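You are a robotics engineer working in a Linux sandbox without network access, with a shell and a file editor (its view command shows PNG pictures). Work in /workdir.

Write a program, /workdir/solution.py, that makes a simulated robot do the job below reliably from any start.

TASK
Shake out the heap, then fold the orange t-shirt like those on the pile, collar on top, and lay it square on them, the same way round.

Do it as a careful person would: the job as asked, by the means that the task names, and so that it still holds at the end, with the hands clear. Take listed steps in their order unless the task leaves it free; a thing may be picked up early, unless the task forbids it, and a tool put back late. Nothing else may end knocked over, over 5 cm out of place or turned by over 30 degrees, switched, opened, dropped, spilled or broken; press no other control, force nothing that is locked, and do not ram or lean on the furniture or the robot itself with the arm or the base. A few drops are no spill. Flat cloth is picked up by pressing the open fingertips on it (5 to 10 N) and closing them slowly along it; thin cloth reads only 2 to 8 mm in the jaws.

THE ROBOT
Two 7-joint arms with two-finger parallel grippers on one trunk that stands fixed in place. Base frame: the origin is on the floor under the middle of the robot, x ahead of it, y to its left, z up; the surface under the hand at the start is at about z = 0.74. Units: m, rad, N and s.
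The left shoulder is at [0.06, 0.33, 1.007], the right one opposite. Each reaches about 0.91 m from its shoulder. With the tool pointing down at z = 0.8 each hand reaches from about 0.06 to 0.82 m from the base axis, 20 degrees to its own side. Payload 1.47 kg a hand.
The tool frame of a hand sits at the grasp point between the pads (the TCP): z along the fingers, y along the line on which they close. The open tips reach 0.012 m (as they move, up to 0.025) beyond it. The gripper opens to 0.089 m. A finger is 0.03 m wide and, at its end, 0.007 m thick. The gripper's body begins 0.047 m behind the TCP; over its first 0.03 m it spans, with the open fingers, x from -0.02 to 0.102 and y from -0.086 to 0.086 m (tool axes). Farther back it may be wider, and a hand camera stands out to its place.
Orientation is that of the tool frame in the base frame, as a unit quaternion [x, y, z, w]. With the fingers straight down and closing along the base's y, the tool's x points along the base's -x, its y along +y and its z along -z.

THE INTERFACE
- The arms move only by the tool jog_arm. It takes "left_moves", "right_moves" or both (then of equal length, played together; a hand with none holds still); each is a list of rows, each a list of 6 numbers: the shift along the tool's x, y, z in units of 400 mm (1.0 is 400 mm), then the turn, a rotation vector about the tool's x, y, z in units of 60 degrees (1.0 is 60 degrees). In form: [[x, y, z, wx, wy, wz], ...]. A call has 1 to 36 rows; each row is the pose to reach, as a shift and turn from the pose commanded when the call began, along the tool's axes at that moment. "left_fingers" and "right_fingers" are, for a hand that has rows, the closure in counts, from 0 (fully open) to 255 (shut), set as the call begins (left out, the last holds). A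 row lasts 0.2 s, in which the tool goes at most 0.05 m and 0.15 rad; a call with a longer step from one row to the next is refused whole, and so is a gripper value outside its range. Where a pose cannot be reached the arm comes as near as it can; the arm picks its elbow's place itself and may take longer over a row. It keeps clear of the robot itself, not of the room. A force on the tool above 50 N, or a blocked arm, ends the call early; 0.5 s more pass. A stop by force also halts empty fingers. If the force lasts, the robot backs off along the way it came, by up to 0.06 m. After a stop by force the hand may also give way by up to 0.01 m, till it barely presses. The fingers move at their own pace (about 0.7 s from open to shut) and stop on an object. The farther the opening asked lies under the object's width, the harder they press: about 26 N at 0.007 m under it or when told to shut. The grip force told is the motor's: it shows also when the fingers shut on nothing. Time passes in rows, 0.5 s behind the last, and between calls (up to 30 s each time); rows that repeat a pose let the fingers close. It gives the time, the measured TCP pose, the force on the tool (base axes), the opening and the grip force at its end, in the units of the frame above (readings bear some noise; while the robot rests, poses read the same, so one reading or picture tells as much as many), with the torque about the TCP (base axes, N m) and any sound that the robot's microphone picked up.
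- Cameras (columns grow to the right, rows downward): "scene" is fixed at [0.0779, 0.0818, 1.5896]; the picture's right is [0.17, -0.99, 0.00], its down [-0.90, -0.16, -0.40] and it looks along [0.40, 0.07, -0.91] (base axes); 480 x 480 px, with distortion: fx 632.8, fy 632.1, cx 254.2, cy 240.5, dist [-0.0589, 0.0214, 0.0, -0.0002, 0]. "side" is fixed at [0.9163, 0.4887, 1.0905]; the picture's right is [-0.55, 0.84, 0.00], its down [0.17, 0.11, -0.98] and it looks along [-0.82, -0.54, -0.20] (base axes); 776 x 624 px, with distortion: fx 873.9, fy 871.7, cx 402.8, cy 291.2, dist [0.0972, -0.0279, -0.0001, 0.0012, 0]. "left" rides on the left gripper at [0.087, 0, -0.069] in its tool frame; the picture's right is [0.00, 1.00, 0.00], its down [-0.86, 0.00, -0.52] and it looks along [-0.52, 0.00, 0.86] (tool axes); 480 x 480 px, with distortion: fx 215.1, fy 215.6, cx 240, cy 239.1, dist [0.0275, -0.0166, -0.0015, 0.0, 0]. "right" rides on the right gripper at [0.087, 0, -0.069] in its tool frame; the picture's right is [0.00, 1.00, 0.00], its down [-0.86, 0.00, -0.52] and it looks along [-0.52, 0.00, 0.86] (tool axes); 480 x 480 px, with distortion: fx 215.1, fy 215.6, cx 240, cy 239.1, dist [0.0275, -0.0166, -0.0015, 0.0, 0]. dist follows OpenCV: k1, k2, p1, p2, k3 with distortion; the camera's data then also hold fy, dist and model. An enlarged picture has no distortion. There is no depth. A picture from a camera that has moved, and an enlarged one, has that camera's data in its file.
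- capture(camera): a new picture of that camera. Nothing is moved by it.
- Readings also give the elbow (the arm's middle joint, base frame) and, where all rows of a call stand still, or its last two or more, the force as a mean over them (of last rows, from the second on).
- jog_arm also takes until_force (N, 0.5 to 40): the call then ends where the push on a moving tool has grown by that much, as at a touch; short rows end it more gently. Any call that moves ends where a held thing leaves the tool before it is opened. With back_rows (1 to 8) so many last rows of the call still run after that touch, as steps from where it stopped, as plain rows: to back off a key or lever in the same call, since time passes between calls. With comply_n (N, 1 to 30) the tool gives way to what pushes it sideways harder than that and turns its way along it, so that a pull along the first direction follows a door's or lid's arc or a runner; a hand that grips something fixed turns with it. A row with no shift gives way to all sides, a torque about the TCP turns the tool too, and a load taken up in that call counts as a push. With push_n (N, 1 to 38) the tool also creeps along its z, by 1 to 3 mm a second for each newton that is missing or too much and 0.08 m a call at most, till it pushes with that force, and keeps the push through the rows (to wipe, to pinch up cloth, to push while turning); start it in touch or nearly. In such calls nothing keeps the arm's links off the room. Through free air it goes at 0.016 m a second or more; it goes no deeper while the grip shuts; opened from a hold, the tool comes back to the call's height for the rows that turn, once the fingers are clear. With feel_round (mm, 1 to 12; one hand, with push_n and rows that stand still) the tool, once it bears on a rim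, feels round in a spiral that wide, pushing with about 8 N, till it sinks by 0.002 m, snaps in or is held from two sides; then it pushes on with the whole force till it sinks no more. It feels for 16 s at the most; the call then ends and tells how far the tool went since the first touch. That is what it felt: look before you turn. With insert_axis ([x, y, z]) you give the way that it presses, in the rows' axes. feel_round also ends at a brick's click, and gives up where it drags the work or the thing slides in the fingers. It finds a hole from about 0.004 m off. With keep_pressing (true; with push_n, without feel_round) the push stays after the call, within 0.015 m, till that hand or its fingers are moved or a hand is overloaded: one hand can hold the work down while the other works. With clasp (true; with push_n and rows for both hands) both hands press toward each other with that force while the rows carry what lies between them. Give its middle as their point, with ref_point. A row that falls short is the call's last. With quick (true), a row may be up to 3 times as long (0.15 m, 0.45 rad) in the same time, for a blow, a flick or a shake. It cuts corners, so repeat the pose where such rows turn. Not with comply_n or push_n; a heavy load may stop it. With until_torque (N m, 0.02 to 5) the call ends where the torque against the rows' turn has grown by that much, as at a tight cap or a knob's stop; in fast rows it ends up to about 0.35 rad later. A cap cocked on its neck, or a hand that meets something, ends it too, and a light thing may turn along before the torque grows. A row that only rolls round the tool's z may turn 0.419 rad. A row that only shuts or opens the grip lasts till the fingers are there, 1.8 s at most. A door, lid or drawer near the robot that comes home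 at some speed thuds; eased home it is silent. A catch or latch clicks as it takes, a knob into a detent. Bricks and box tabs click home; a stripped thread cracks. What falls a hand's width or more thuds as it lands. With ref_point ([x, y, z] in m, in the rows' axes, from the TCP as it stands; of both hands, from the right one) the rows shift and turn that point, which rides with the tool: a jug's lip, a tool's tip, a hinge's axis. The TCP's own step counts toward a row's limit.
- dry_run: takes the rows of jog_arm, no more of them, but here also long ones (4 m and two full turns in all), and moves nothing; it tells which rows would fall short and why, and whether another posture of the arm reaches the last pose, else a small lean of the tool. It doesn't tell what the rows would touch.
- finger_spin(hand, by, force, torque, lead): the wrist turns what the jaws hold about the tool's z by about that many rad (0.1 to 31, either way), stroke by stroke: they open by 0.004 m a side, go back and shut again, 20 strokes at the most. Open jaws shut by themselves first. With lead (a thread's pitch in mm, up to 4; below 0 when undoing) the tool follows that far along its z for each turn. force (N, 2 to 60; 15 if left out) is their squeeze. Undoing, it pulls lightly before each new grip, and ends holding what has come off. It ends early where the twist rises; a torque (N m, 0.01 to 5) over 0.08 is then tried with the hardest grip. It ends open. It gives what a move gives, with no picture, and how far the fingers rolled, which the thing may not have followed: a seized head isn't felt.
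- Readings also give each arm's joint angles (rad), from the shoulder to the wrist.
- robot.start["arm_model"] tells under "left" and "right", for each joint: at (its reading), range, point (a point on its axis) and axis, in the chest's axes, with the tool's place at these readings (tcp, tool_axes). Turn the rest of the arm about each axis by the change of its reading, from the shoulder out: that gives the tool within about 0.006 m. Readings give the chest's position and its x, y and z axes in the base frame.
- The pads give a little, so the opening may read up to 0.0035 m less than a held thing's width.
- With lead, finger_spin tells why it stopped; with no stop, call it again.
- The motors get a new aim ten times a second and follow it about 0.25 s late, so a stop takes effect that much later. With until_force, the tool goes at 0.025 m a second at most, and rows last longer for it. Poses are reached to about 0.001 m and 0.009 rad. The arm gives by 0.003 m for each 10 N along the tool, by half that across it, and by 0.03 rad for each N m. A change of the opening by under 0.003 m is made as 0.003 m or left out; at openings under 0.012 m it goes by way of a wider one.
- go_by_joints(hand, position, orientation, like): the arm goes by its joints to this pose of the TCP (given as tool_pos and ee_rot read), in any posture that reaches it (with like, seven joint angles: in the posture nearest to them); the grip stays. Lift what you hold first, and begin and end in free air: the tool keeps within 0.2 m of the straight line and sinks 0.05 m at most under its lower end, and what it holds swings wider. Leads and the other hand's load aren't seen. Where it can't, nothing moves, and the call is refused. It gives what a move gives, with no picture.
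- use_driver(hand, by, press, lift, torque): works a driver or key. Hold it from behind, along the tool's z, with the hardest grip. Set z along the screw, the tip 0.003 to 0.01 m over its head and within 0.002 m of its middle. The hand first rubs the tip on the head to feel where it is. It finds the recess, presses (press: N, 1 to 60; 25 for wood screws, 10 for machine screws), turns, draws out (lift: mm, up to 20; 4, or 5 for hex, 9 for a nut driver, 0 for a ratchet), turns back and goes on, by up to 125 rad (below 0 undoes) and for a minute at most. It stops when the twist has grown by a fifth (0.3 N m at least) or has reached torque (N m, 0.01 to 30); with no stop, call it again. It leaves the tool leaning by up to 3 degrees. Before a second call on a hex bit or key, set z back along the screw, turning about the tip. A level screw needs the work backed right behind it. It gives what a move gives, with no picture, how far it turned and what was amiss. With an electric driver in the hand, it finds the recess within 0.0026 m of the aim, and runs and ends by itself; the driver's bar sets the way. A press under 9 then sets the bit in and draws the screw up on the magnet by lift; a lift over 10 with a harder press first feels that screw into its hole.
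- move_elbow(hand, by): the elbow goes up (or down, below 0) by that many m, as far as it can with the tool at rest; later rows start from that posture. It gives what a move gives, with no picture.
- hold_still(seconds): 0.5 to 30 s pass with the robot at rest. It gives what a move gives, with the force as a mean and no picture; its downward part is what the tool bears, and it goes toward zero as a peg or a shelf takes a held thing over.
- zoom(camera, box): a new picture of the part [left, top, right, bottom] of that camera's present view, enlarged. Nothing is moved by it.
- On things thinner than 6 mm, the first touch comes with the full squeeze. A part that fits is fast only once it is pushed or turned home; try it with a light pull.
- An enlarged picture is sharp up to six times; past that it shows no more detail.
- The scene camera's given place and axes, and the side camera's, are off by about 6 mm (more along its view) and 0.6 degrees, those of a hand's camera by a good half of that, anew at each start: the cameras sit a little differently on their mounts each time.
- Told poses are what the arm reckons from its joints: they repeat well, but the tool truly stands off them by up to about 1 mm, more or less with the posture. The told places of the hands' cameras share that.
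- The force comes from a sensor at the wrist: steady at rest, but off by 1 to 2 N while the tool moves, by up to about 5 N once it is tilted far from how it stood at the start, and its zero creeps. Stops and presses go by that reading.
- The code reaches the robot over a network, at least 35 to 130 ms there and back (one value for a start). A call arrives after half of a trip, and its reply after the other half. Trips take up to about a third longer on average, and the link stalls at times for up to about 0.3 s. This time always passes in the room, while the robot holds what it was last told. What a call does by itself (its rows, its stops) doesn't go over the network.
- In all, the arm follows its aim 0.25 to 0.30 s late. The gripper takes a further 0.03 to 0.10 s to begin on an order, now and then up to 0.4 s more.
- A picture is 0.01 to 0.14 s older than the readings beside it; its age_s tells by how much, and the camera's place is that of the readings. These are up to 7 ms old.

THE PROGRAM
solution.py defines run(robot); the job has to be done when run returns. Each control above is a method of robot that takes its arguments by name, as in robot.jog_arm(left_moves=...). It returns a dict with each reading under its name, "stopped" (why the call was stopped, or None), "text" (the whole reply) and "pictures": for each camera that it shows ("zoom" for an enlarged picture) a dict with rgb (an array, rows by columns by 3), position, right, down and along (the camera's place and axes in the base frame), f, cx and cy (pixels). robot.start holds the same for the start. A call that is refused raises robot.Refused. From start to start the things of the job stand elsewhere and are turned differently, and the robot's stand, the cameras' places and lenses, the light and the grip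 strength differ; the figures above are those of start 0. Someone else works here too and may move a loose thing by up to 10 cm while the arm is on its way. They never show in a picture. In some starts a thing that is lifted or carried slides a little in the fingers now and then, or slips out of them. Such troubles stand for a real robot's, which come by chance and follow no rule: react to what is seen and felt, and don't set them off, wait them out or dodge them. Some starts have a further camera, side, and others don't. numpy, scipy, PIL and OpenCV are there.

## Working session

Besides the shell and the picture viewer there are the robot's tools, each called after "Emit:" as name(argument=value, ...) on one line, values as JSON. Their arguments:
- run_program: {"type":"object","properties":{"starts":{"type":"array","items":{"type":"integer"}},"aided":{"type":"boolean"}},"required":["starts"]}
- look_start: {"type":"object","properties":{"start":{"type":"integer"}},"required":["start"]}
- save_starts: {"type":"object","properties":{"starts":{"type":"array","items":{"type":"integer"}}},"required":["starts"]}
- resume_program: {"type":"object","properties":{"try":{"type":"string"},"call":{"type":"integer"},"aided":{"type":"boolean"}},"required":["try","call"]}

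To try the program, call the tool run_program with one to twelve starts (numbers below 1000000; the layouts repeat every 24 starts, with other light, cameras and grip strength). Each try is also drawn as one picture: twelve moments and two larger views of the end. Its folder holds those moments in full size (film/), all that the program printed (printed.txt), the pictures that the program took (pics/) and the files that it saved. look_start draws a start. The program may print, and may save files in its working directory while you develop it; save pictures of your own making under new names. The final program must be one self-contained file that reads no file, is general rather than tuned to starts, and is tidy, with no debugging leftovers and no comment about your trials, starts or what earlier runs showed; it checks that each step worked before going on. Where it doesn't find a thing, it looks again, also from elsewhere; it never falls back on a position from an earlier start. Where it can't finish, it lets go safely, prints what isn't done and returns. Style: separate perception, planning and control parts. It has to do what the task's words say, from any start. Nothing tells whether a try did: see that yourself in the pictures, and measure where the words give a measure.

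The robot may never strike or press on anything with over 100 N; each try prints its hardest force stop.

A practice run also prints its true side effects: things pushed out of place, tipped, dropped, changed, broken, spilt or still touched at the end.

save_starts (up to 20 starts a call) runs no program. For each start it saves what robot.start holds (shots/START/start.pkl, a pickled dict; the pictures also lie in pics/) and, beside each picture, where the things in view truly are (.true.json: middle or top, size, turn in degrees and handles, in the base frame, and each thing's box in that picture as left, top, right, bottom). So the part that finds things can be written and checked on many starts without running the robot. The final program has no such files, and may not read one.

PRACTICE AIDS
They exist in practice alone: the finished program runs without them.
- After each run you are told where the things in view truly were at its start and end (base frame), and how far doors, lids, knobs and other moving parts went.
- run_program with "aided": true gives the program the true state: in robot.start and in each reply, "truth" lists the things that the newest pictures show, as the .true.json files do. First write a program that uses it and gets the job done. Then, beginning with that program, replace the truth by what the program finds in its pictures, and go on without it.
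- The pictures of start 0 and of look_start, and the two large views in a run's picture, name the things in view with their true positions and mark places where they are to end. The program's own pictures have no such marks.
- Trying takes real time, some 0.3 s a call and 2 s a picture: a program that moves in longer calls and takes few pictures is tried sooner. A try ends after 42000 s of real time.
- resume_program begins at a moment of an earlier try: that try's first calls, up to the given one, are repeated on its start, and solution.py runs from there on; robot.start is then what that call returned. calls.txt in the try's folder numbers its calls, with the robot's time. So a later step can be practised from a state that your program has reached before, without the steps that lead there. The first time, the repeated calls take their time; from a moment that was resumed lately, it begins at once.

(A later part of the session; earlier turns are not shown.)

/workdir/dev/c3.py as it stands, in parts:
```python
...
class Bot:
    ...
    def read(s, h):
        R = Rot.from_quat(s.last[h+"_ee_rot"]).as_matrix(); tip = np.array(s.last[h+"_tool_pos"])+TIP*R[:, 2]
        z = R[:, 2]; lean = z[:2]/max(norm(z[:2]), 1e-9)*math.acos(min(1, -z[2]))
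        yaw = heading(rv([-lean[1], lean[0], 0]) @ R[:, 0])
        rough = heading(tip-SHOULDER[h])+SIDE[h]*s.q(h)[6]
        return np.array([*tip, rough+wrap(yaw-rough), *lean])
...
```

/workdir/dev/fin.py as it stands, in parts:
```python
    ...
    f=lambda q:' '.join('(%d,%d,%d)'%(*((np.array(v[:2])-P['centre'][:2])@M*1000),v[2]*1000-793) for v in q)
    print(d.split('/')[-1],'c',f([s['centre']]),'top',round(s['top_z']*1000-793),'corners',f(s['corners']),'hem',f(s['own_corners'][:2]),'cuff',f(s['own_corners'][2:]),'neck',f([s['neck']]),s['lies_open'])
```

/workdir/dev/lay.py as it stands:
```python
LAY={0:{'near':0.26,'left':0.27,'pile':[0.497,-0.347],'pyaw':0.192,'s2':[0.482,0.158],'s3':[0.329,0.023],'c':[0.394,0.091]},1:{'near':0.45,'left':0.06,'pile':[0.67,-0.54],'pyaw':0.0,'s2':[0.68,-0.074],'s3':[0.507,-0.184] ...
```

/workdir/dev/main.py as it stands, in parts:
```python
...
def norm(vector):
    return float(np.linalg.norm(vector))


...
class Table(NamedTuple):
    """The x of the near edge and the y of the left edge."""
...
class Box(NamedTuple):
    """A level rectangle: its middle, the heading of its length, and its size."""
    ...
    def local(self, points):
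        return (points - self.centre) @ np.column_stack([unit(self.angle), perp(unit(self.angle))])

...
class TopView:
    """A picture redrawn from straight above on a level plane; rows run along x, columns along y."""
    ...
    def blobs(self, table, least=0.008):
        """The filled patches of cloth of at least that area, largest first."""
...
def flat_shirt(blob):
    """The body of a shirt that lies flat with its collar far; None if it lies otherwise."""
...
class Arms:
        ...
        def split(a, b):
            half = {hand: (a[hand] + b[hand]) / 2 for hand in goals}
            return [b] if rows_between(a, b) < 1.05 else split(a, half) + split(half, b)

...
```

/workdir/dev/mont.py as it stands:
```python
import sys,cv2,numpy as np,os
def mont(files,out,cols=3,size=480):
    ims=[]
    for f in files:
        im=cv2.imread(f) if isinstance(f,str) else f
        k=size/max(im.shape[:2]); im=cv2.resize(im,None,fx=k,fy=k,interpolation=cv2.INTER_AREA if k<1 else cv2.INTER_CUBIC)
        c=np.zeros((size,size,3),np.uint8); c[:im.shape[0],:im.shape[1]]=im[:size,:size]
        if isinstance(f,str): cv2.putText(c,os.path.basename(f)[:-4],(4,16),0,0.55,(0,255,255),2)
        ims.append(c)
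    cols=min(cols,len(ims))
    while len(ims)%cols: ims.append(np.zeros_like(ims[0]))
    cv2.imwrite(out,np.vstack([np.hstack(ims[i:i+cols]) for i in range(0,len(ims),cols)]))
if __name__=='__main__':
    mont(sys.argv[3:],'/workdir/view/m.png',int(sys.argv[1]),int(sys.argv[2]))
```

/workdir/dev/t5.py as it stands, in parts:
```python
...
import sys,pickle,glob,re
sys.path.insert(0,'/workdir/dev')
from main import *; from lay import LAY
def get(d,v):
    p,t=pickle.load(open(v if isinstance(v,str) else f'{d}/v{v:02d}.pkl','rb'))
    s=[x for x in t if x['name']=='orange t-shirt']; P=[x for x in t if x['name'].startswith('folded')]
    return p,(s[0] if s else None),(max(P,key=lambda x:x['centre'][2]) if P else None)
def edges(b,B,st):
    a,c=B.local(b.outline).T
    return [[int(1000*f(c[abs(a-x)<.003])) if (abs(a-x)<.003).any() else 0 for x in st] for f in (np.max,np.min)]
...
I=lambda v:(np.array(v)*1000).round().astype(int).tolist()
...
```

View /workdir/view/m.png

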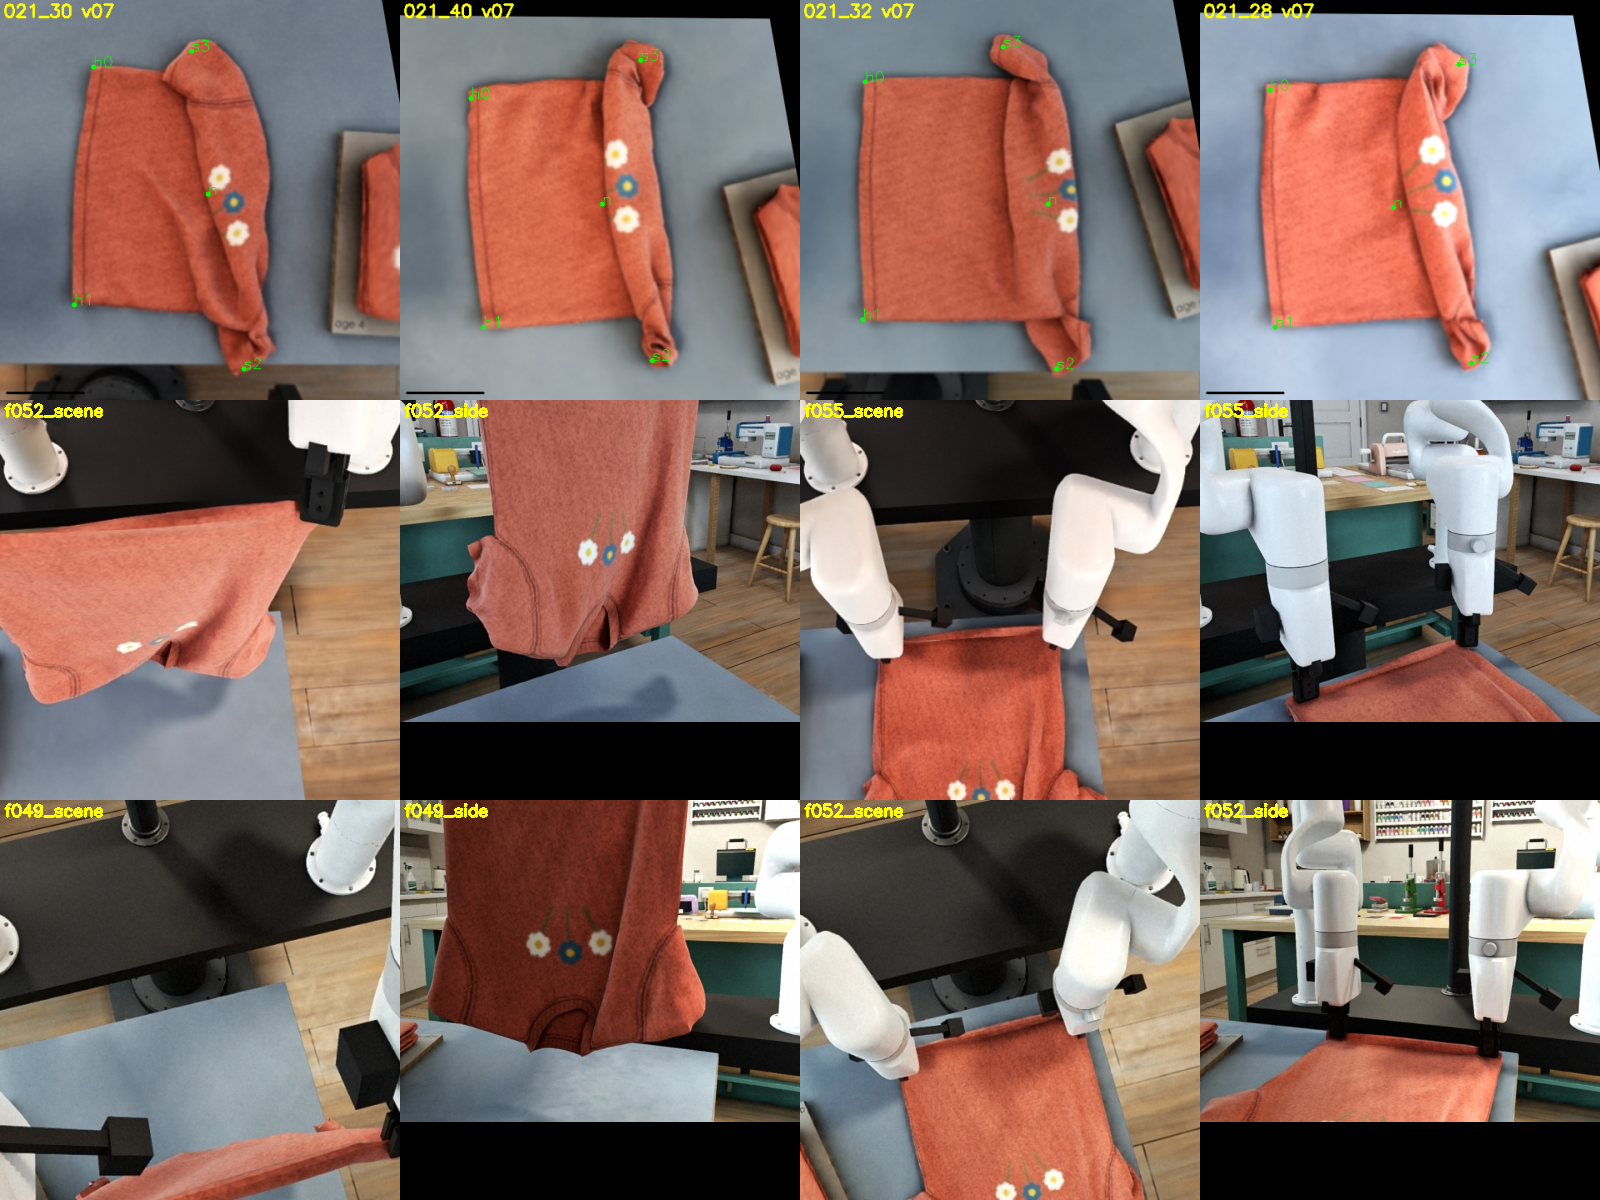

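```bash
cd /workdir && python3 dev/ov.py 7 270 0.3 $(for s in 30 40; do grep -o "PIC v[0-9]* see_shirt" runs/021_start$s/log.txt | cut -d' ' -f2 | tail -n +6 | head -14 | sed "s#.*#runs/021_start$s/&.pkl#"; done); for s in 30 40; do echo == $s; grep -E "PIC|PRINT|= (find_hem|flat_shirt|first_fold|folded_strip)" runs/021_start$s/log.txt | sed 's/\[(.orange.*//;s/\[(.folded.*//' | grep -v see_shirt | awk '/lay_on_pile\/cloth_on_pile/{f=1} f' | sed 's#/take/check_unmoved##;s/^[0-9]* PIC//' | cut -c1-70 | tr '\n' ';'; done
```

```text
== 30
 v17 lay_on_pile/cloth_on_pile/look ; v18 take_off_pile/make_room/see_pile/cloth_on_pile/look ; v19 take_off_pile/make_room/slide_pile/see_pile/cloth_on_pile/look ; v21 shake_by_ends ;  = find_hem None []; v24 shake_by_ends ;  = find_hem None [];  = find_hem None []; v28 shake_by_ends ;  = find_hem None []; v30 shake_by_ends ;  = find_hem ('box', [0.636, 0.011], [-1.51, 0.0, 0.279]) []; v32 shake_by_hem ;  = find_hem ('box', [0.409, -0.072], [-0.035, 0.0, 0.284]) [];  = flat_shirt ('box', [0.617, -0.077], [0.041, 0.415, 0.284]) []; v34 shake_by_ends ;  = find_hem ('box', [0.559, 0.006], [-1.366, 0.0, 0.3]) []; v36 shake_by_hem ;  = find_hem ('box', [0.429, -0.06], [0.013, 0.0, 0.312]) [];  = flat_shirt None [];  = find_hem ('box', [0.429, -0.06], [0.013, 0.0, 0.312]) []; v38 shake_by_hem ;  = find_hem ('box', [0.431, -0.059], [-0.032, 0.0, 0.315]) [];  = flat_shirt None []; v40 shake_by_ends ;  = find_hem None [];  = find_hem None []; v44 shake_by_ends ;  = find_hem None [];  = find_hem None []; v49 shake_by_ends ;== 40
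 v17 lay_on_pile/cloth_on_pile/look ; v18 take_off_pile/make_room/see_pile/cloth_on_pile/look ; v19 take_off_pile/make_room/slide_pile/see_pile/cloth_on_pile/look ; v22 shake_by_ends ;  = find_hem None []; v24 shake_by_ends ;  = find_hem None []; v26 shake_by_ends ;  = find_hem None [];  = find_hem None []; v30 shake_by_ends ;  = find_hem None [];  = find_hem None []; v34 shake_by_ends ;  = find_hem None []; v36 shake_by_ends ;  = find_hem None []; v38 shake_by_ends ;  = find_hem ('box', [0.549, 0.098], [-1.485, 0.0, 0.316]) []; v40 shake_by_hem ;  = find_hem ('box', [0.28, -0.02], [-0.042, 0.0, 0.312]) [];  = flat_shirt ('box', [0.493, -0.025], [-0.04, 0.426, 0.312]) []; v42 shake_by_ends ;  = find_hem ('box', [0.49, 0.1], [-1.399, 0.0, 0.287]) []; v44 shake_by_hem ;  = find_hem ('box', [0.281, -0.015], [0.019, 0.0, 0.323]) [];  = flat_shirt ('box', [0.484, -0.027], [-0.045, 0.407, 0.323]) []; v46 fold_left/fold_under ;  = first_fold ('box', [0.466, 0.102], [-0.016, 0.449, 0.0]) []; v48 fold_right/fold_under ;
```

View /workdir/view/m.png

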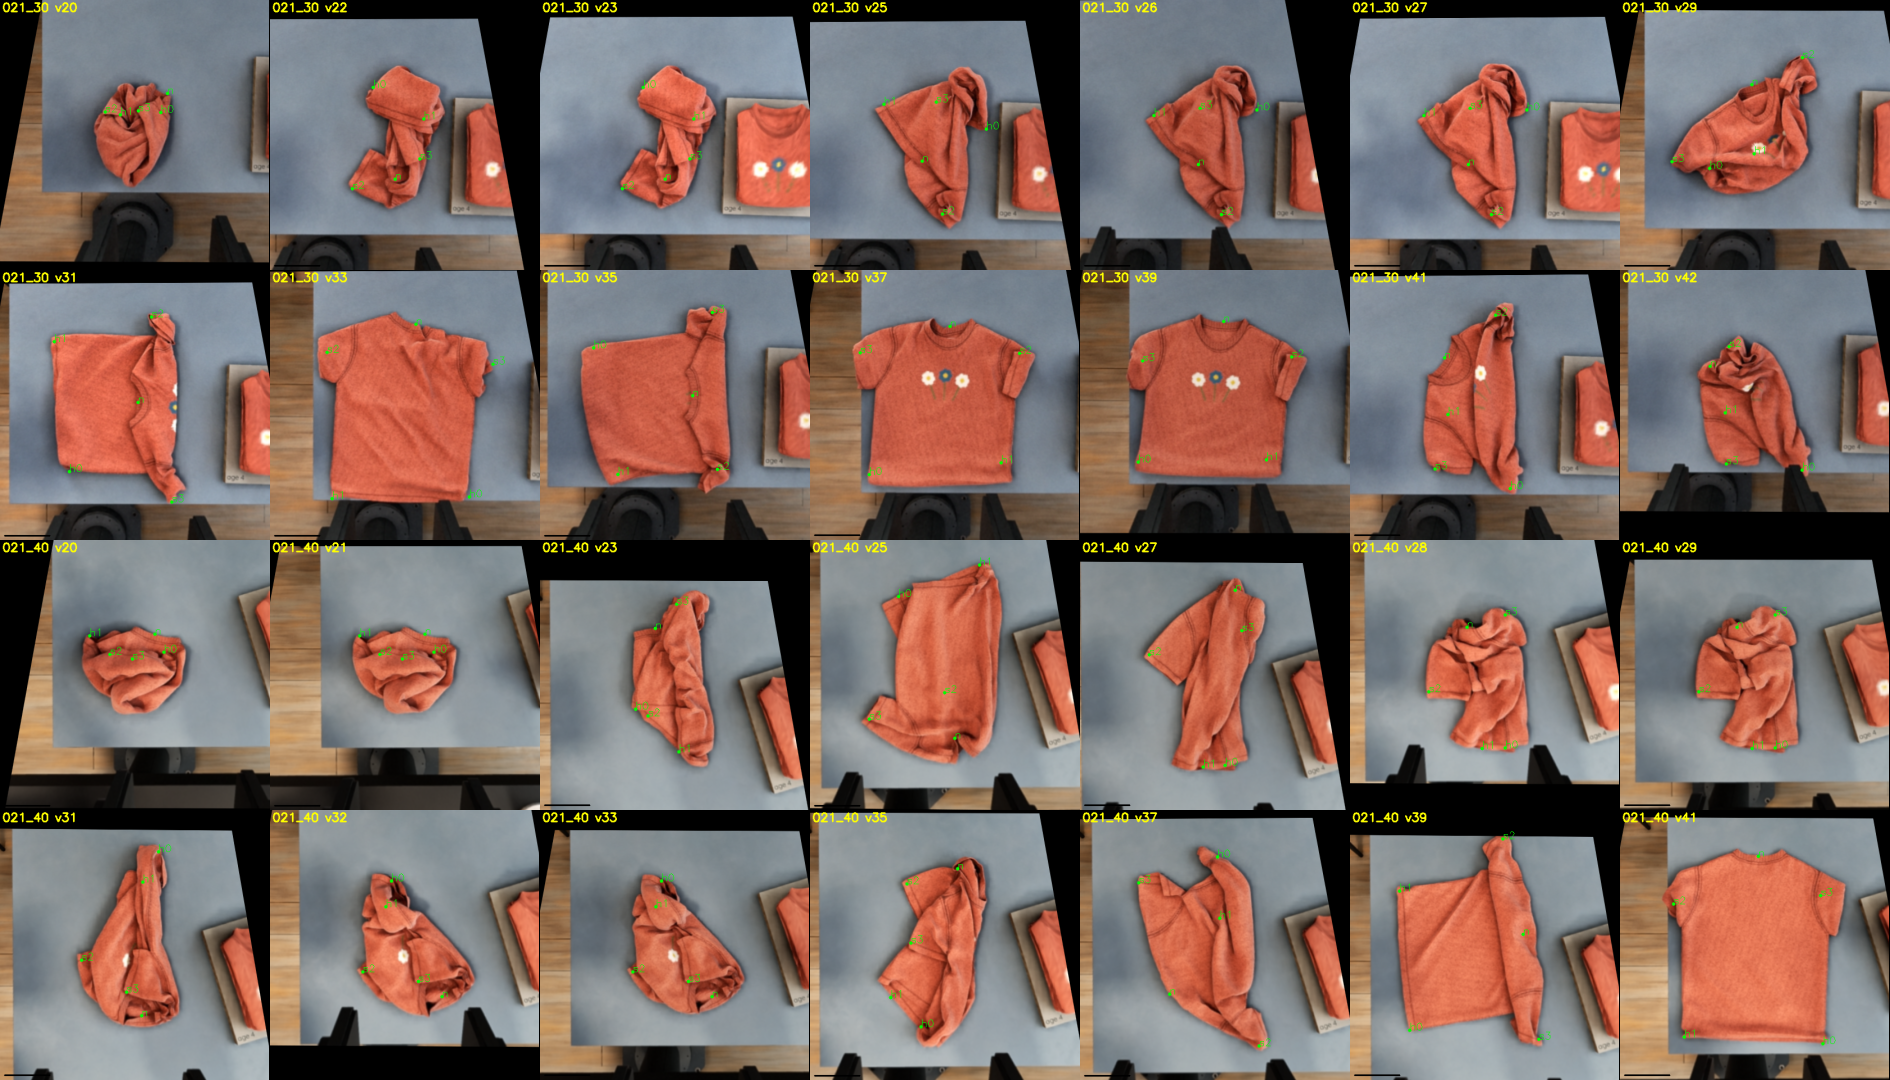

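```bash
cd /workdir && cat > dev/t8.py <<'E'
import sys,re,pickle,glob
sys.path.insert(0,'/workdir/dev')
from main import *; from lay import LAY
from t5 import get,edges,I
for d in sys.argv[1:]:
    n=int(d.split('start')[1])%24; L=LAY[n]; T=Table(L['near'],L['left'])
    lines=open(d+'/log.txt').read().splitlines()
    k=[i for i,l in enumerate(lines) if re.search(r'by_hem\S*shake ',l) and '|L' in l]
    if not k: continue
    g=re.findall(r' g([\d.]+)',lines[k[0]])
    pin=[re.search(r'F\[.*?, .*?, (.*?)\] g([\d.]+)',l).groups() for l in lines[:k[0]] if re.search(r'by_hem\S*/pinch  ',l)]
    P=[l for l in lines[k[0]:] if 'PIC' in l]
    v=int(re.search(r'v(\d\d)',P[0]).group(1)); p,s,_=get(d,v)
    c=np.array(s['centre'][:2]); b=min(TopView(p,c-.33,c+.33,.005).blobs(T),key=lambda b:norm(b.centre-c))
    B=flat_shirt(b); o=''
    if B:
        e=edges(b,B,(-.15,-.05,.02,.17)); 
        pm=None
        o=f'len {B.length*1000:.0f} w {B.width*1000:.0f} ang {B.angle:.2f} L{e[0]} R{e[1]} area {b.area:.4f} z{round(s["top_z"]*1000-740)} open {s["lies_open"]}'
    fin=''
    for f in sorted(glob.glob(d+'/v*.pkl')):
        p,s,Pl=get(d,f)
        if s and Pl and s['centre'][2]>0.795 and s['lies_open']<.4:
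            PB=Box(np.array(Pl['centre'][:2]),math.radians(Pl['yaw']+90)); fin=I(PB.local(np.array(s['neck'][:2]))[1]); break
    print(d[5:].replace('start',''),'near',L['near'],pin,g,o,'| neck',fin)
E
python3 dev/t8.py $(ls -d runs/0{16,19,20,21}_start* | sort -V)
```

```text
016_0 near 0.26 [] ['3.6', '3.2'] len 425 w 305 ang -0.01 L[162, 160, 157, 133] R[-163, -161, -158, -144] area 0.1351 z33 open 0.88 | neck 2
016_4 near 0.22 [] ['2.8', '3.6'] len 422 w 297 ang 0.03 L[159, 154, 150, 138] R[-154, -158, -162, -129] area 0.1346 z30 open 0.89 | neck 
016_7 near 0.22 [] ['3.6', '4.0'] len 408 w 313 ang 0.02 L[161, 154, 157, 122] R[-155, -158, -174, -120] area 0.1303 z35 open 0.86 | neck 20
016_9 near 0.26 [] ['3.2', '4.1'] len 411 w 312 ang 0.06 L[158, 156, 155, 125] R[-156, -160, -162, -119] area 0.1290 z34 open 0.86 | neck 8
016_13 near 0.3 [] ['3.1', '3.1'] len 428 w 297 ang 0.04 L[159, 160, 160, 142] R[-157, -161, -162, -142] area 0.1339 z35 open 0.89 | neck 20
019_0 near 0.26 [] ['4.3', '2.9'] len 421 w 304 ang -0.02 L[160, 160, 175, 133] R[-159, -161, -164, -122] area 0.1360 z32 open 0.88 | neck -25
019_2 near 0.35 [] ['3.3', '4.5'] len 421 w 310 ang -0.03 L[155, 158, 157, 138] R[-158, -154, -154, -117] area 0.1322 z30 open 0.9 | neck 34
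019_7 near 0.22 [] ['2.4', '4.0'] len 414 w 293 ang 0.00 L[156, 158, 162, 135] R[-158, -157, -156, -122] area 0.1286 z32 open 0.86 | neck 14
019_8 near 0.3 [] ['3.6', '4.4'] len 419 w 305 ang -0.01 L[160, 160, 159, 128] R[-160, -159, -159, -133] area 0.1364 z28 open 0.89 | neck -4
019_9 near 0.26 [] ['4.3', '4.3'] len 412 w 315 ang -0.00 L[159, 156, 158, 125] R[-158, -159, -197, -113] area 0.1336 z28 open 0.88 | neck 1
019_11 near 0.4 [] ['2.4', '3.2'] len 419 w 303 ang -0.03 L[158, 159, 158, 137] R[-159, -158, -157, -149] area 0.1334 z40 open 0.89 | neck 2
019_13 near 0.3 [] ['3.5', '2.7'] len 413 w 313 ang -0.01 L[155, 156, 156, 114] R[-156, -157, -163, -121] area 0.1337 z31 open 0.9 | neck -2
019_14 near 0.31 [] ['4.0', '3.6'] len 411 w 286 ang -0.02 L[154, 155, 155, 117] R[-155, -154, -152, -114] area 0.1243 z30 open 0.88 | neck -1
019_16 near 0.25 [] ['3.8', '4.6'] len 420 w 313 ang -0.01 L[161, 161, 158, 137] R[-161, -159, -157, -115] area 0.1313 z35 open 0.88 | neck 
019_22 near 0.4 [] ['3.2', '2.8'] len 413 w 292 ang -0.04 L[152, 158, 159, 130] R[-160, -152, -148, -122] area 0.1271 z33 open 0.85 | neck 
020_0 near 0.26 [] ['2.9', '3.6'] len 426 w 306 ang 0.00 L[160, 162, 163, 142] R[-160, -161, -158, -134] area 0.1354 z37 open 0.87 | neck -13
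020_3 near 0.3 [] ['4.1', '4.1'] len 418 w 295 ang -0.03 L[154, 159, 161, 138] R[-157, -156, -155, -129] area 0.1287 z35 open 0.85 | neck -6
020_6 near 0.4 [] ['2.4', '3.6'] len 410 w 285 ang -0.06 L[153, 163, 200, 124] R[-159, -157, -151, -139] area 0.1315 z39 open 0.85 | neck -3
020_10 near 0.35 [] ['3.6', '3.2'] len 423 w 316 ang -0.00 L[160, 163, 163, 139] R[-162, -162, -163, -145] area 0.1374 z45 open 0.88 | neck -10
020_12 near 0.3 [] ['3.7', '3.1'] len 415 w 293 ang -0.02 L[154, 158, 158, 130] R[-158, -153, -153, -136] area 0.1300 z36 open 0.84 | neck -16
020_15 near 0.4 [] ['3.5', '2.4'] len 419 w 296 ang 0.01 L[157, 155, 156, 132] R[-154, -159, -160, -139] area 0.1371 z30 open 0.92 | neck 7
020_17 near 0.3 [] ['3.3', '3.3'] len 424 w 296 ang -0.03 L[160, 159, 157, 135] R[-162, -156, -153, -116] area 0.1273 z29 open 0.85 | neck -11
020_18 near 0.3 [] ['4.0', '2.4'] len 422 w 302 ang 0.01 L[160, 161, 162, 127] R[-160, -160, -161, -140] area 0.1352 z36 open 0.87 | neck -2
020_20 near 0.25 [] ['3.2', '3.5'] len 424 w 295 ang -0.03 L[155, 157, 157, 135] R[-155, -157, -158, -144] area 0.1336 z33 open 0.87 | neck -6
020_21 near 0.35 [] ['2.7', '3.6'] len 413 w 304 ang -0.03 L[157, 157, 157, 131] R[-159, -155, -153, -111] area 0.1287 z36 open 0.87 | neck 13
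020_23 near 0.25 [] ['4.0', '3.6'] len 409 w 293 ang -0.01 L[154, 155, 157, 124] R[-157, -152, -152, -134] area 0.1260 z32 open 0.83 | neck 2
021_24 near 0.26 [('4.0', '3.5'), ('6.0', '4.9')] ['4.3', '2.4'] len 423 w 299 ang -0.02 L[157, 156, 156, 145] R[-155, -157, -157, -121] area 0.1302 z33 open 0.87 | neck 2
021_25 near 0.45 [('5.0', '4.8'), ('4.0', '2.0')] ['2.0', '2.4'] len 374 w 292 ang -0.06 L[157, 160, 157, 121] R[-161, -161, -154, -162] area 0.1204 z34 open 0.78 | neck 
021_26 near 0.35 [('4.0', '5.0'), ('5.0', '2.9')] ['2.5', '4.3'] len 420 w 316 ang -0.00 L[158, 163, 165, 134] R[-161, -158, -155, -139] area 0.1366 z27 open 0.89 | neck -7
021_28 near 0.22 [('7.0', '3.7'), ('5.0', '4.4')] ['3.9', '2.8'] len 426 w 295 ang -0.04 L[157, 159, 160, 148] R[-157, -158, -160, -140] area 0.1342 z31 open 0.89 | neck 1
021_29 near 0.4 [('5.0', '4.5'), ('7.0', '3.1')] ['2.8', '2.5'] len 420 w 289 ang -0.02 L[154, 157, 160, 143] R[-158, -154, -151, -134] area 0.1299 z28 open 0.89 | neck -8
021_30 near 0.4 [('5.0', '4.1'), ('3.0', '1.9')] ['1.9', '2.2'] len 385 w 282 ang -0.10 L[148, 157, 155, 115] R[-154, -151, -143, -139] area 0.1176 z37 open 0.79 | neck 30
021_31 near 0.22 [('7.0', '2.7'), ('5.0', '4.8')] ['2.7', '2.4'] len 425 w 298 ang -0.04 L[158, 160, 166, 146] R[-158, -159, -160, -124] area 0.1394 z32 open 0.92 | neck 12
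021_32 near 0.3 [('5.0', '4.0'), ('7.0', '4.4')] ['4.0', '3.2'] len 434 w 297 ang -0.02 L[159, 159, 160, 144] R[-159, -160, -160, -131] area 0.1360 z29 open 0.89 | neck 15
021_38 near 0.31 [('7.0', '4.0'), ('6.0', '4.0')] ['3.6', '3.2'] len 428 w 282 ang -0.03 L[155, 157, 157, 143] R[-156, -156, -158, -133] area 0.1309 z28 open 0.85 | neck -3
021_40 near 0.25 [('4.0', '4.3'), ('4.0', '4.0')] ['3.6', '4.0'] len 422 w 313 ang -0.03 L[157, 158, 162, 141] R[-158, -157, -156, -155] area 0.1339 z31 open 0.85 | neck -27
021_43 near 0.4 [('7.0', '4.0'), ('6.0', '4.7')] ['2.9', '3.2'] len 419 w 305 ang -0.02 L[158, 161, 186, 125] R[-158, -160, -160, -143] area 0.1370 z26 open 0.89 | neck 
021_46 near 0.4 [('5.0', '4.8'), ('3.0', '3.6')] ['3.6', '3.2'] len 433 w 307 ang -0.03 L[158, 163, 163, 154] R[-162, -161, -160, -147] area 0.1411 z33 open 0.9 | neck -6
```

```bash
cd /workdir && python3 dev/ov.py 4 450 0.26 runs/021_start25/v{07,09,11,13}.pkl runs/020_start1/$(ls runs/020_start1 | grep pkl | tail -1) runs/021_start43/v{09,11,13}.pkl; grep -E "PIC|  = " runs/021_start43/log.txt | sed 's/\[(.orange.*//;s/\[(.folded.*//' | cut -c1-110 | tr '\n' ';'
```

```text
3 PIC v01 survey/scan ;4 PIC v02 survey/scan ;  = find_table Table(near=np.float64(0.40200000000000025), left=np.float64(0.5180000000000013)) [];  = feel_height 0.05300004802526126 [];8 PIC v03 survey/cloth_on_pile/look ;10 PIC v04 survey/cloth_on_pile/look ;  = camera_error [-0.00728602  0.00336861] [];  = folded_box ('box', [0.62, -0.087], [0.289, 0.221, 0.182]) [];12 PIC v05 see_shirt/look ;14 PIC v06 make_room/see_pile/cloth_on_pile/look ;19 PIC v07 make_room/slide_pile/see_pile/cloth_on_pile/look ;  = plan_site Site(sideways=array([0.617     , 0.10922058]), flat=array([0.437     , 0.02922058]), strip=0.0) ;29 PIC v08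 see_shirt/look ;31 PIC v09 see_shirt/look ;  = plan_site Site(sideways=array([0.617     , 0.10922058]), flat=array([0.437     , 0.02922058]), strip=0.0) ;33 PIC v10 shake_by_ends/take/check_unmoved ;  = orange_area 0.0 [];  = shake 0.21928426932034675 [];52 PIC v11 see_shirt/look ;  = plan_site Site(sideways=array([0.617     , 0.10922058]), flat=array([0.437     , 0.02922058]), strip=0.0) ;  = find_hem ('box', [0.63, 0.084], [-1.607, 0.0, 0.3]) [];54 PIC v12 shake_by_hem/take/check_unmoved ;  = orange_area 0.0 [];  = shake 0.13767536653645276 [];78 PIC v13 see_shirt/look ;  = plan_site Site(sideways=array([0.617     , 0.10922058]), flat=array([0.437     , 0.02922058]), strip=0.0) ;  = find_hem ('box', [0.421, 0.023], [0.007, 0.0, 0.305]) [];  = flat_shirt ('box', [0.63, 0.024], [-0.016, 0.418, 0.305]) [];80 PIC v14 fold_left/fold_under/take/check_unmoved ;  = orange_area 0.0 [];
```

View /workdir/view/m.png

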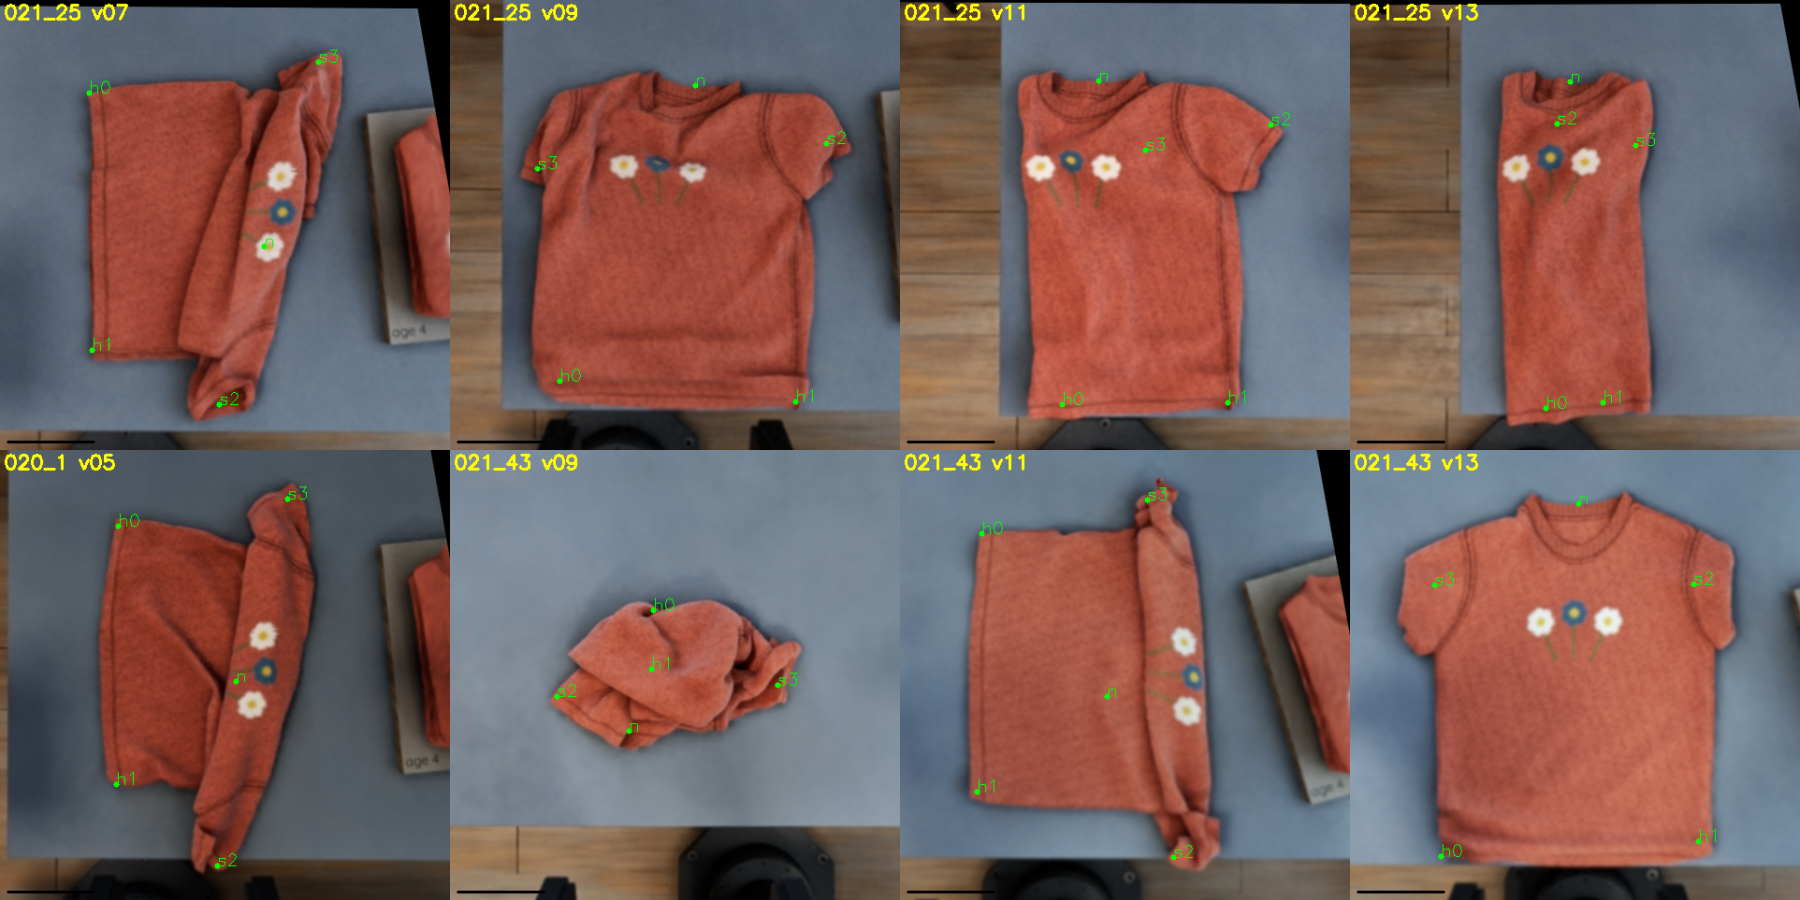

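```bash
cd /workdir
for s in 24 25 26 28 29 30 31 32 38 40 43 46; do echo -n "$s: "; awk '/PIC v17/{exit} /\/pinch  /' runs/021_start$s/log.txt | sed -E 's/^[0-9]+ t[0-9]+ (shake_by_|fold_|lay_)([a-z]+)[^|]*/\2 /; s/\|([LR]) \[([0-9.]+), [^]]*\] F\[[^,]*, [^,]*, ([-0-9]*)\.0\] g([0-9.]+) q3 [-0-9.]+ q7 [-0-9.]+/\1@\2 \3N \4/g' | tr '\n' ';'; echo; done
```

```text
24: ends L@0.471 8N 4.9 R@0.32 9N 4.3;hem R@0.444 4N 3.5;hem L@0.694 6N 4.9;left L@0.312 10N 4.1;left R@0.635 5N 3.2;right R@0.302 7N 4.3;right L@0.639 4N 4.3;on L@0.474 9N 7.3 R@0.475 7N 6.5;
25: ends L@0.667 4N 4.3 R@0.494 7N 4.1;hem R@0.561 5N 4.8;hem L@0.803 4N 2.0;left L@0.501 4N 3.6;left R@0.771 4N 3.6;right L@0.484 6N 4.1;right R@0.787 5N 4.8;
26: ends L@0.573 6N 6.5 R@0.387 9N 4.0;hem R@0.457 4N 5.0;hem L@0.719 5N 2.9;left L@0.404 6N 4.3;left R@0.724 6N 3.6;right R@0.39 6N 3.6;right L@0.725 6N 4.0;on L@0.565 6N 6.8 R@0.566 6N 7.2;
28: ends L@0.461 6N 6.0 R@0.301 11N 5.5;hem R@0.441 7N 3.7;hem L@0.702 5N 4.4;left L@0.313 8N 3.7;left R@0.643 5N 4.4;right R@0.296 9N 3.7;right L@0.641 4N 3.7;on L@0.478 6N 6.4 R@0.479 8N 6.4;
29: ends L@0.716 4N 5.9 R@0.559 7N 3.9;hem R@0.517 5N 4.5;hem L@0.767 7N 3.1;left R@0.446 6N 3.6;left L@0.762 4N 3.9;right R@0.42 5N 4.8;right L@0.752 4N 4.5;on L@0.61 5N 5.9 R@0.602 6N 6.4;
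30: ends L@0.644 5N 6.3 R@0.449 11N 6.3;hem R@0.511 5N 4.1;hem L@0.756 3N 1.9;left R@0.469 8N 3.7;left L@0.749 4N 5.2;right L@0.434 5N 4.1;right R@0.751 5N 4.4;on L@0.617 5N 5.2 R@0.605 6N 4.1;
31: ends L@0.537 7N 4.8 R@0.335 9N 4.4;hem R@0.436 7N 2.7;hem L@0.694 5N 4.8;left R@0.314 9N 4.1;left L@0.644 4N 4.4;right R@0.288 10N 3.7;right L@0.639 4N 3.7;on L@0.481 6N 6.8 R@0.473 7N 7.1;
32: ends L@0.61 4N 4.4 R@0.424 8N 4.0;hem R@0.398 5N 4.0;hem L@0.658 7N 4.4;left L@0.34 8N 4.0;left R@0.677 4N 4.0;right R@0.338 10N 4.4;right L@0.676 6N 4.4;on L@0.516 7N 6.4 R@0.514 8N 6.8;
38: ends L@0.562 6N 4.0 R@0.369 11N 6.5;hem R@0.448 7N 4.0;hem L@0.692 6N 4.0;left R@0.343 8N 4.0;left L@0.678 6N 4.0;right R@0.325 9N 5.6;right L@0.671 5N 2.9;on L@0.512 5N 7.6 R@0.505 4N 7.6;
40: ends L@0.564 6N 4.8 R@0.389 9N 4.8;hem R@0.44 4N 4.3;hem L@0.7 4N 4.0;left L@0.317 9N 4.3;left R@0.643 5N 3.6;right R@0.301 11N 4.3;right L@0.649 7N 4.0;on L@0.485 7N 7.2 R@0.483 7N 6.7;
43: ends L@0.529 9N 4.0;ends L@0.558 5N 4.7 R@0.597 5N 4.0;hem R@0.501 7N 4.0;hem L@0.754 6N 4.7;
46: ends L@0.717 4N 2.4 R@0.533 8N 4.3;hem R@0.522 5N 4.8;hem L@0.771 3N 3.6;left L@0.451 4N 3.6;left R@0.78 3N 3.6;right L@0.433 6N 3.6;right R@0.789 5N 4.1;on L@0.616 6N 8.4 R@0.62 5N 7.1;
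```

```bash
cd /workdir && cp dev/main.py dev/main_021.py && cat dev/ed.py && cat dev/fake2.py | head -120
```

```text
P='/workdir/dev/main.py'
s=open(P).read()
def rep(a,b,new):
    global s
    i=s.index(a); j=s.index(b,i); s=s[:i]+new+s[j:]
def sub(a,b):
    global s
    assert a in s,a
    s=s.replace(a,b)
def save(): open(P,'w').write(s)
"""kinematic stand-in with a drawn world: catches python errors and over-long rows in main.py"""
import sys,os,pickle,glob,math,numpy as np,cv2,inspect
sys.path.insert(0,'/workdir/dev'); from fake import Fake; from lay import LAY
sys.path.insert(0,'/workdir'); import solution as S
def shirt(hem,ang,w=.305,l=.43,left=True,right=True,cut=(None,None)):
    B=S.Box(np.array(hem),ang); a=cut[0] or w/2; b=cut[1] or w/2
    P=[(0,a)]+([(l-.17,a),(l-.19,a+.04),(l-.11,a+.08)] if left else [])+[(l-.03,a),(l,.05),(l,-.05),(l-.03,-b)]+([(l-.11,-b-.08),(l-.19,-b-.04),(l-.17,-b)] if right else [])+[(0,-b)]
    return np.array([B.at(*p) for p in P])
def pile(c,a):
    B=S.Box(np.array(c),a); return np.array([B.at(*p) for p in ((-.11,.09),(.085,.09),(.11,.03),(.11,-.03),(.085,-.09),(-.11,-.09))])
class F(Fake):
    def __init__(s,n):
        super().__init__(n); L=LAY[n%24]; s.pile=(L['pile'],L['pyaw']); s.cloth=None; s.carried=False
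    def jog_arm(s,**k):
        r=super().jog_arm(**k); r['stopped']=None
        fs=[x.function for x in inspect.stack()]
        if 'carry' in fs: s.carried=True
        if 'feel_height' in fs and 'until_force' in k: s.st['right_tool_pos'][2]+=.048; r=dict(s.st,stopped='force')
        if 'shake' in fs and 'until_force' in k and 'shake_by_ends' in fs:
            s.st['left_tool_pos'][1]-=.045; s.st['right_tool_pos'][1]+=.045; r=dict(s.st,stopped='force')
        return r
    def zoom(s,camera,box):
        st={f.function:f.frame.f_locals for f in inspect.stack()}
        if 'scan' in st: return super().zoom(camera,box)
        job=st['do']['self']; L=LAY[s.n%24]; G=S.Stage
        if 'slide_pile' in st: g=st['slide_pile']['goal']; s.pile=(g.centre,g.angle)
        if job.stage in (G.ONE_SIDE,G.STRIP):
            y=job.site.strip; s.cloth=shirt((job.site.flat[0],y),0,left=False,right=job.stage==G.ONE_SIDE,cut=(.084,None if job.stage==G.ONE_SIDE else .084))
        elif job.stage==G.FLAT: s.cloth=shirt(job.site.flat,0.02)
        elif job.stage==G.HEM_LEFT: s.cloth=shirt(job.site.sideways,-1.55,l=.32,left=False,right=False)
        elif job.stage==G.HEAP:
            a,b=np.array(L['s2']),np.array(L['s3']); B=S.Box((a+b)/2,S.heading(a-b))
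            if s.carried: B=B._replace(centre=np.array([.58,.18]))
            s.cloth=np.array([B.at(*p) for p in ((.105,0),(.07,.05),(0,.08),(-.07,.06),(-.105,0),(-.06,-.05),(0,-.08),(.07,-.05))])
        else: s.cloth=np.zeros((3,2))+5
        from scipy.spatial.transform import Rotation as R
        M=R.from_quat(s.st[camera+'_ee_rot']).as_matrix(); pos=s.st[camera+'_tool_pos']+M@[.087,0,-.069]
        k=480/(box[2]-box[0]); p=dict(position=pos,right=M@[0,1,0],down=M@[-.857,0,-.515],along=M@[-.515,0,.857],f=215*k,cx=(240-box[0])*k,cy=(240-box[1])*k)
        im=np.zeros((480,480,3),'u1')+np.array([110,120,135],'u1')
        for P,z in ((s.cloth,.745),(pile(*s.pile),.785)):
            d=np.c_[P,np.full(len(P),z)]-pos; dz=d@p['along']
            if dz.min()>0.02: cv2.fillPoly(im,[np.c_[d@p['right']/dz*p['f']+p['cx'],d@p['down']/dz*p['f']+p['cy']].round().astype('i4')],(200,95,70))
        p['rgb']=im; return dict(s.st,pictures={'zoom':p})
    def capture(s,camera): return dict(s.st,pictures={camera:s.start['pictures']['scene']})
def measured(self,hand,orig=S.Arms.measured):
    p=orig(self,hand)
    if hasattr(self,'want'): p[3]=self.want.get(hand,p[3])+S.wrap(p[3]-self.want.get(hand,p[3]))
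    return p
if __name__=='__main__':
    os.makedirs('/tmp/f',exist_ok=True); os.chdir('/tmp/f')
    import importlib
    for n in sys.argv[1:]:
        importlib.reload(S); open('log.txt','w'); f=F(int(n)); S.run(f); L=open('log.txt').read()
        print(n,round(f.st['t']),L[L.find('TROUBLE'):][-400:] if 'TROUBLE' in L else 'ok',[l for l in L.splitlines() if l.startswith(('PRINT','UNDONE'))][:3])
```

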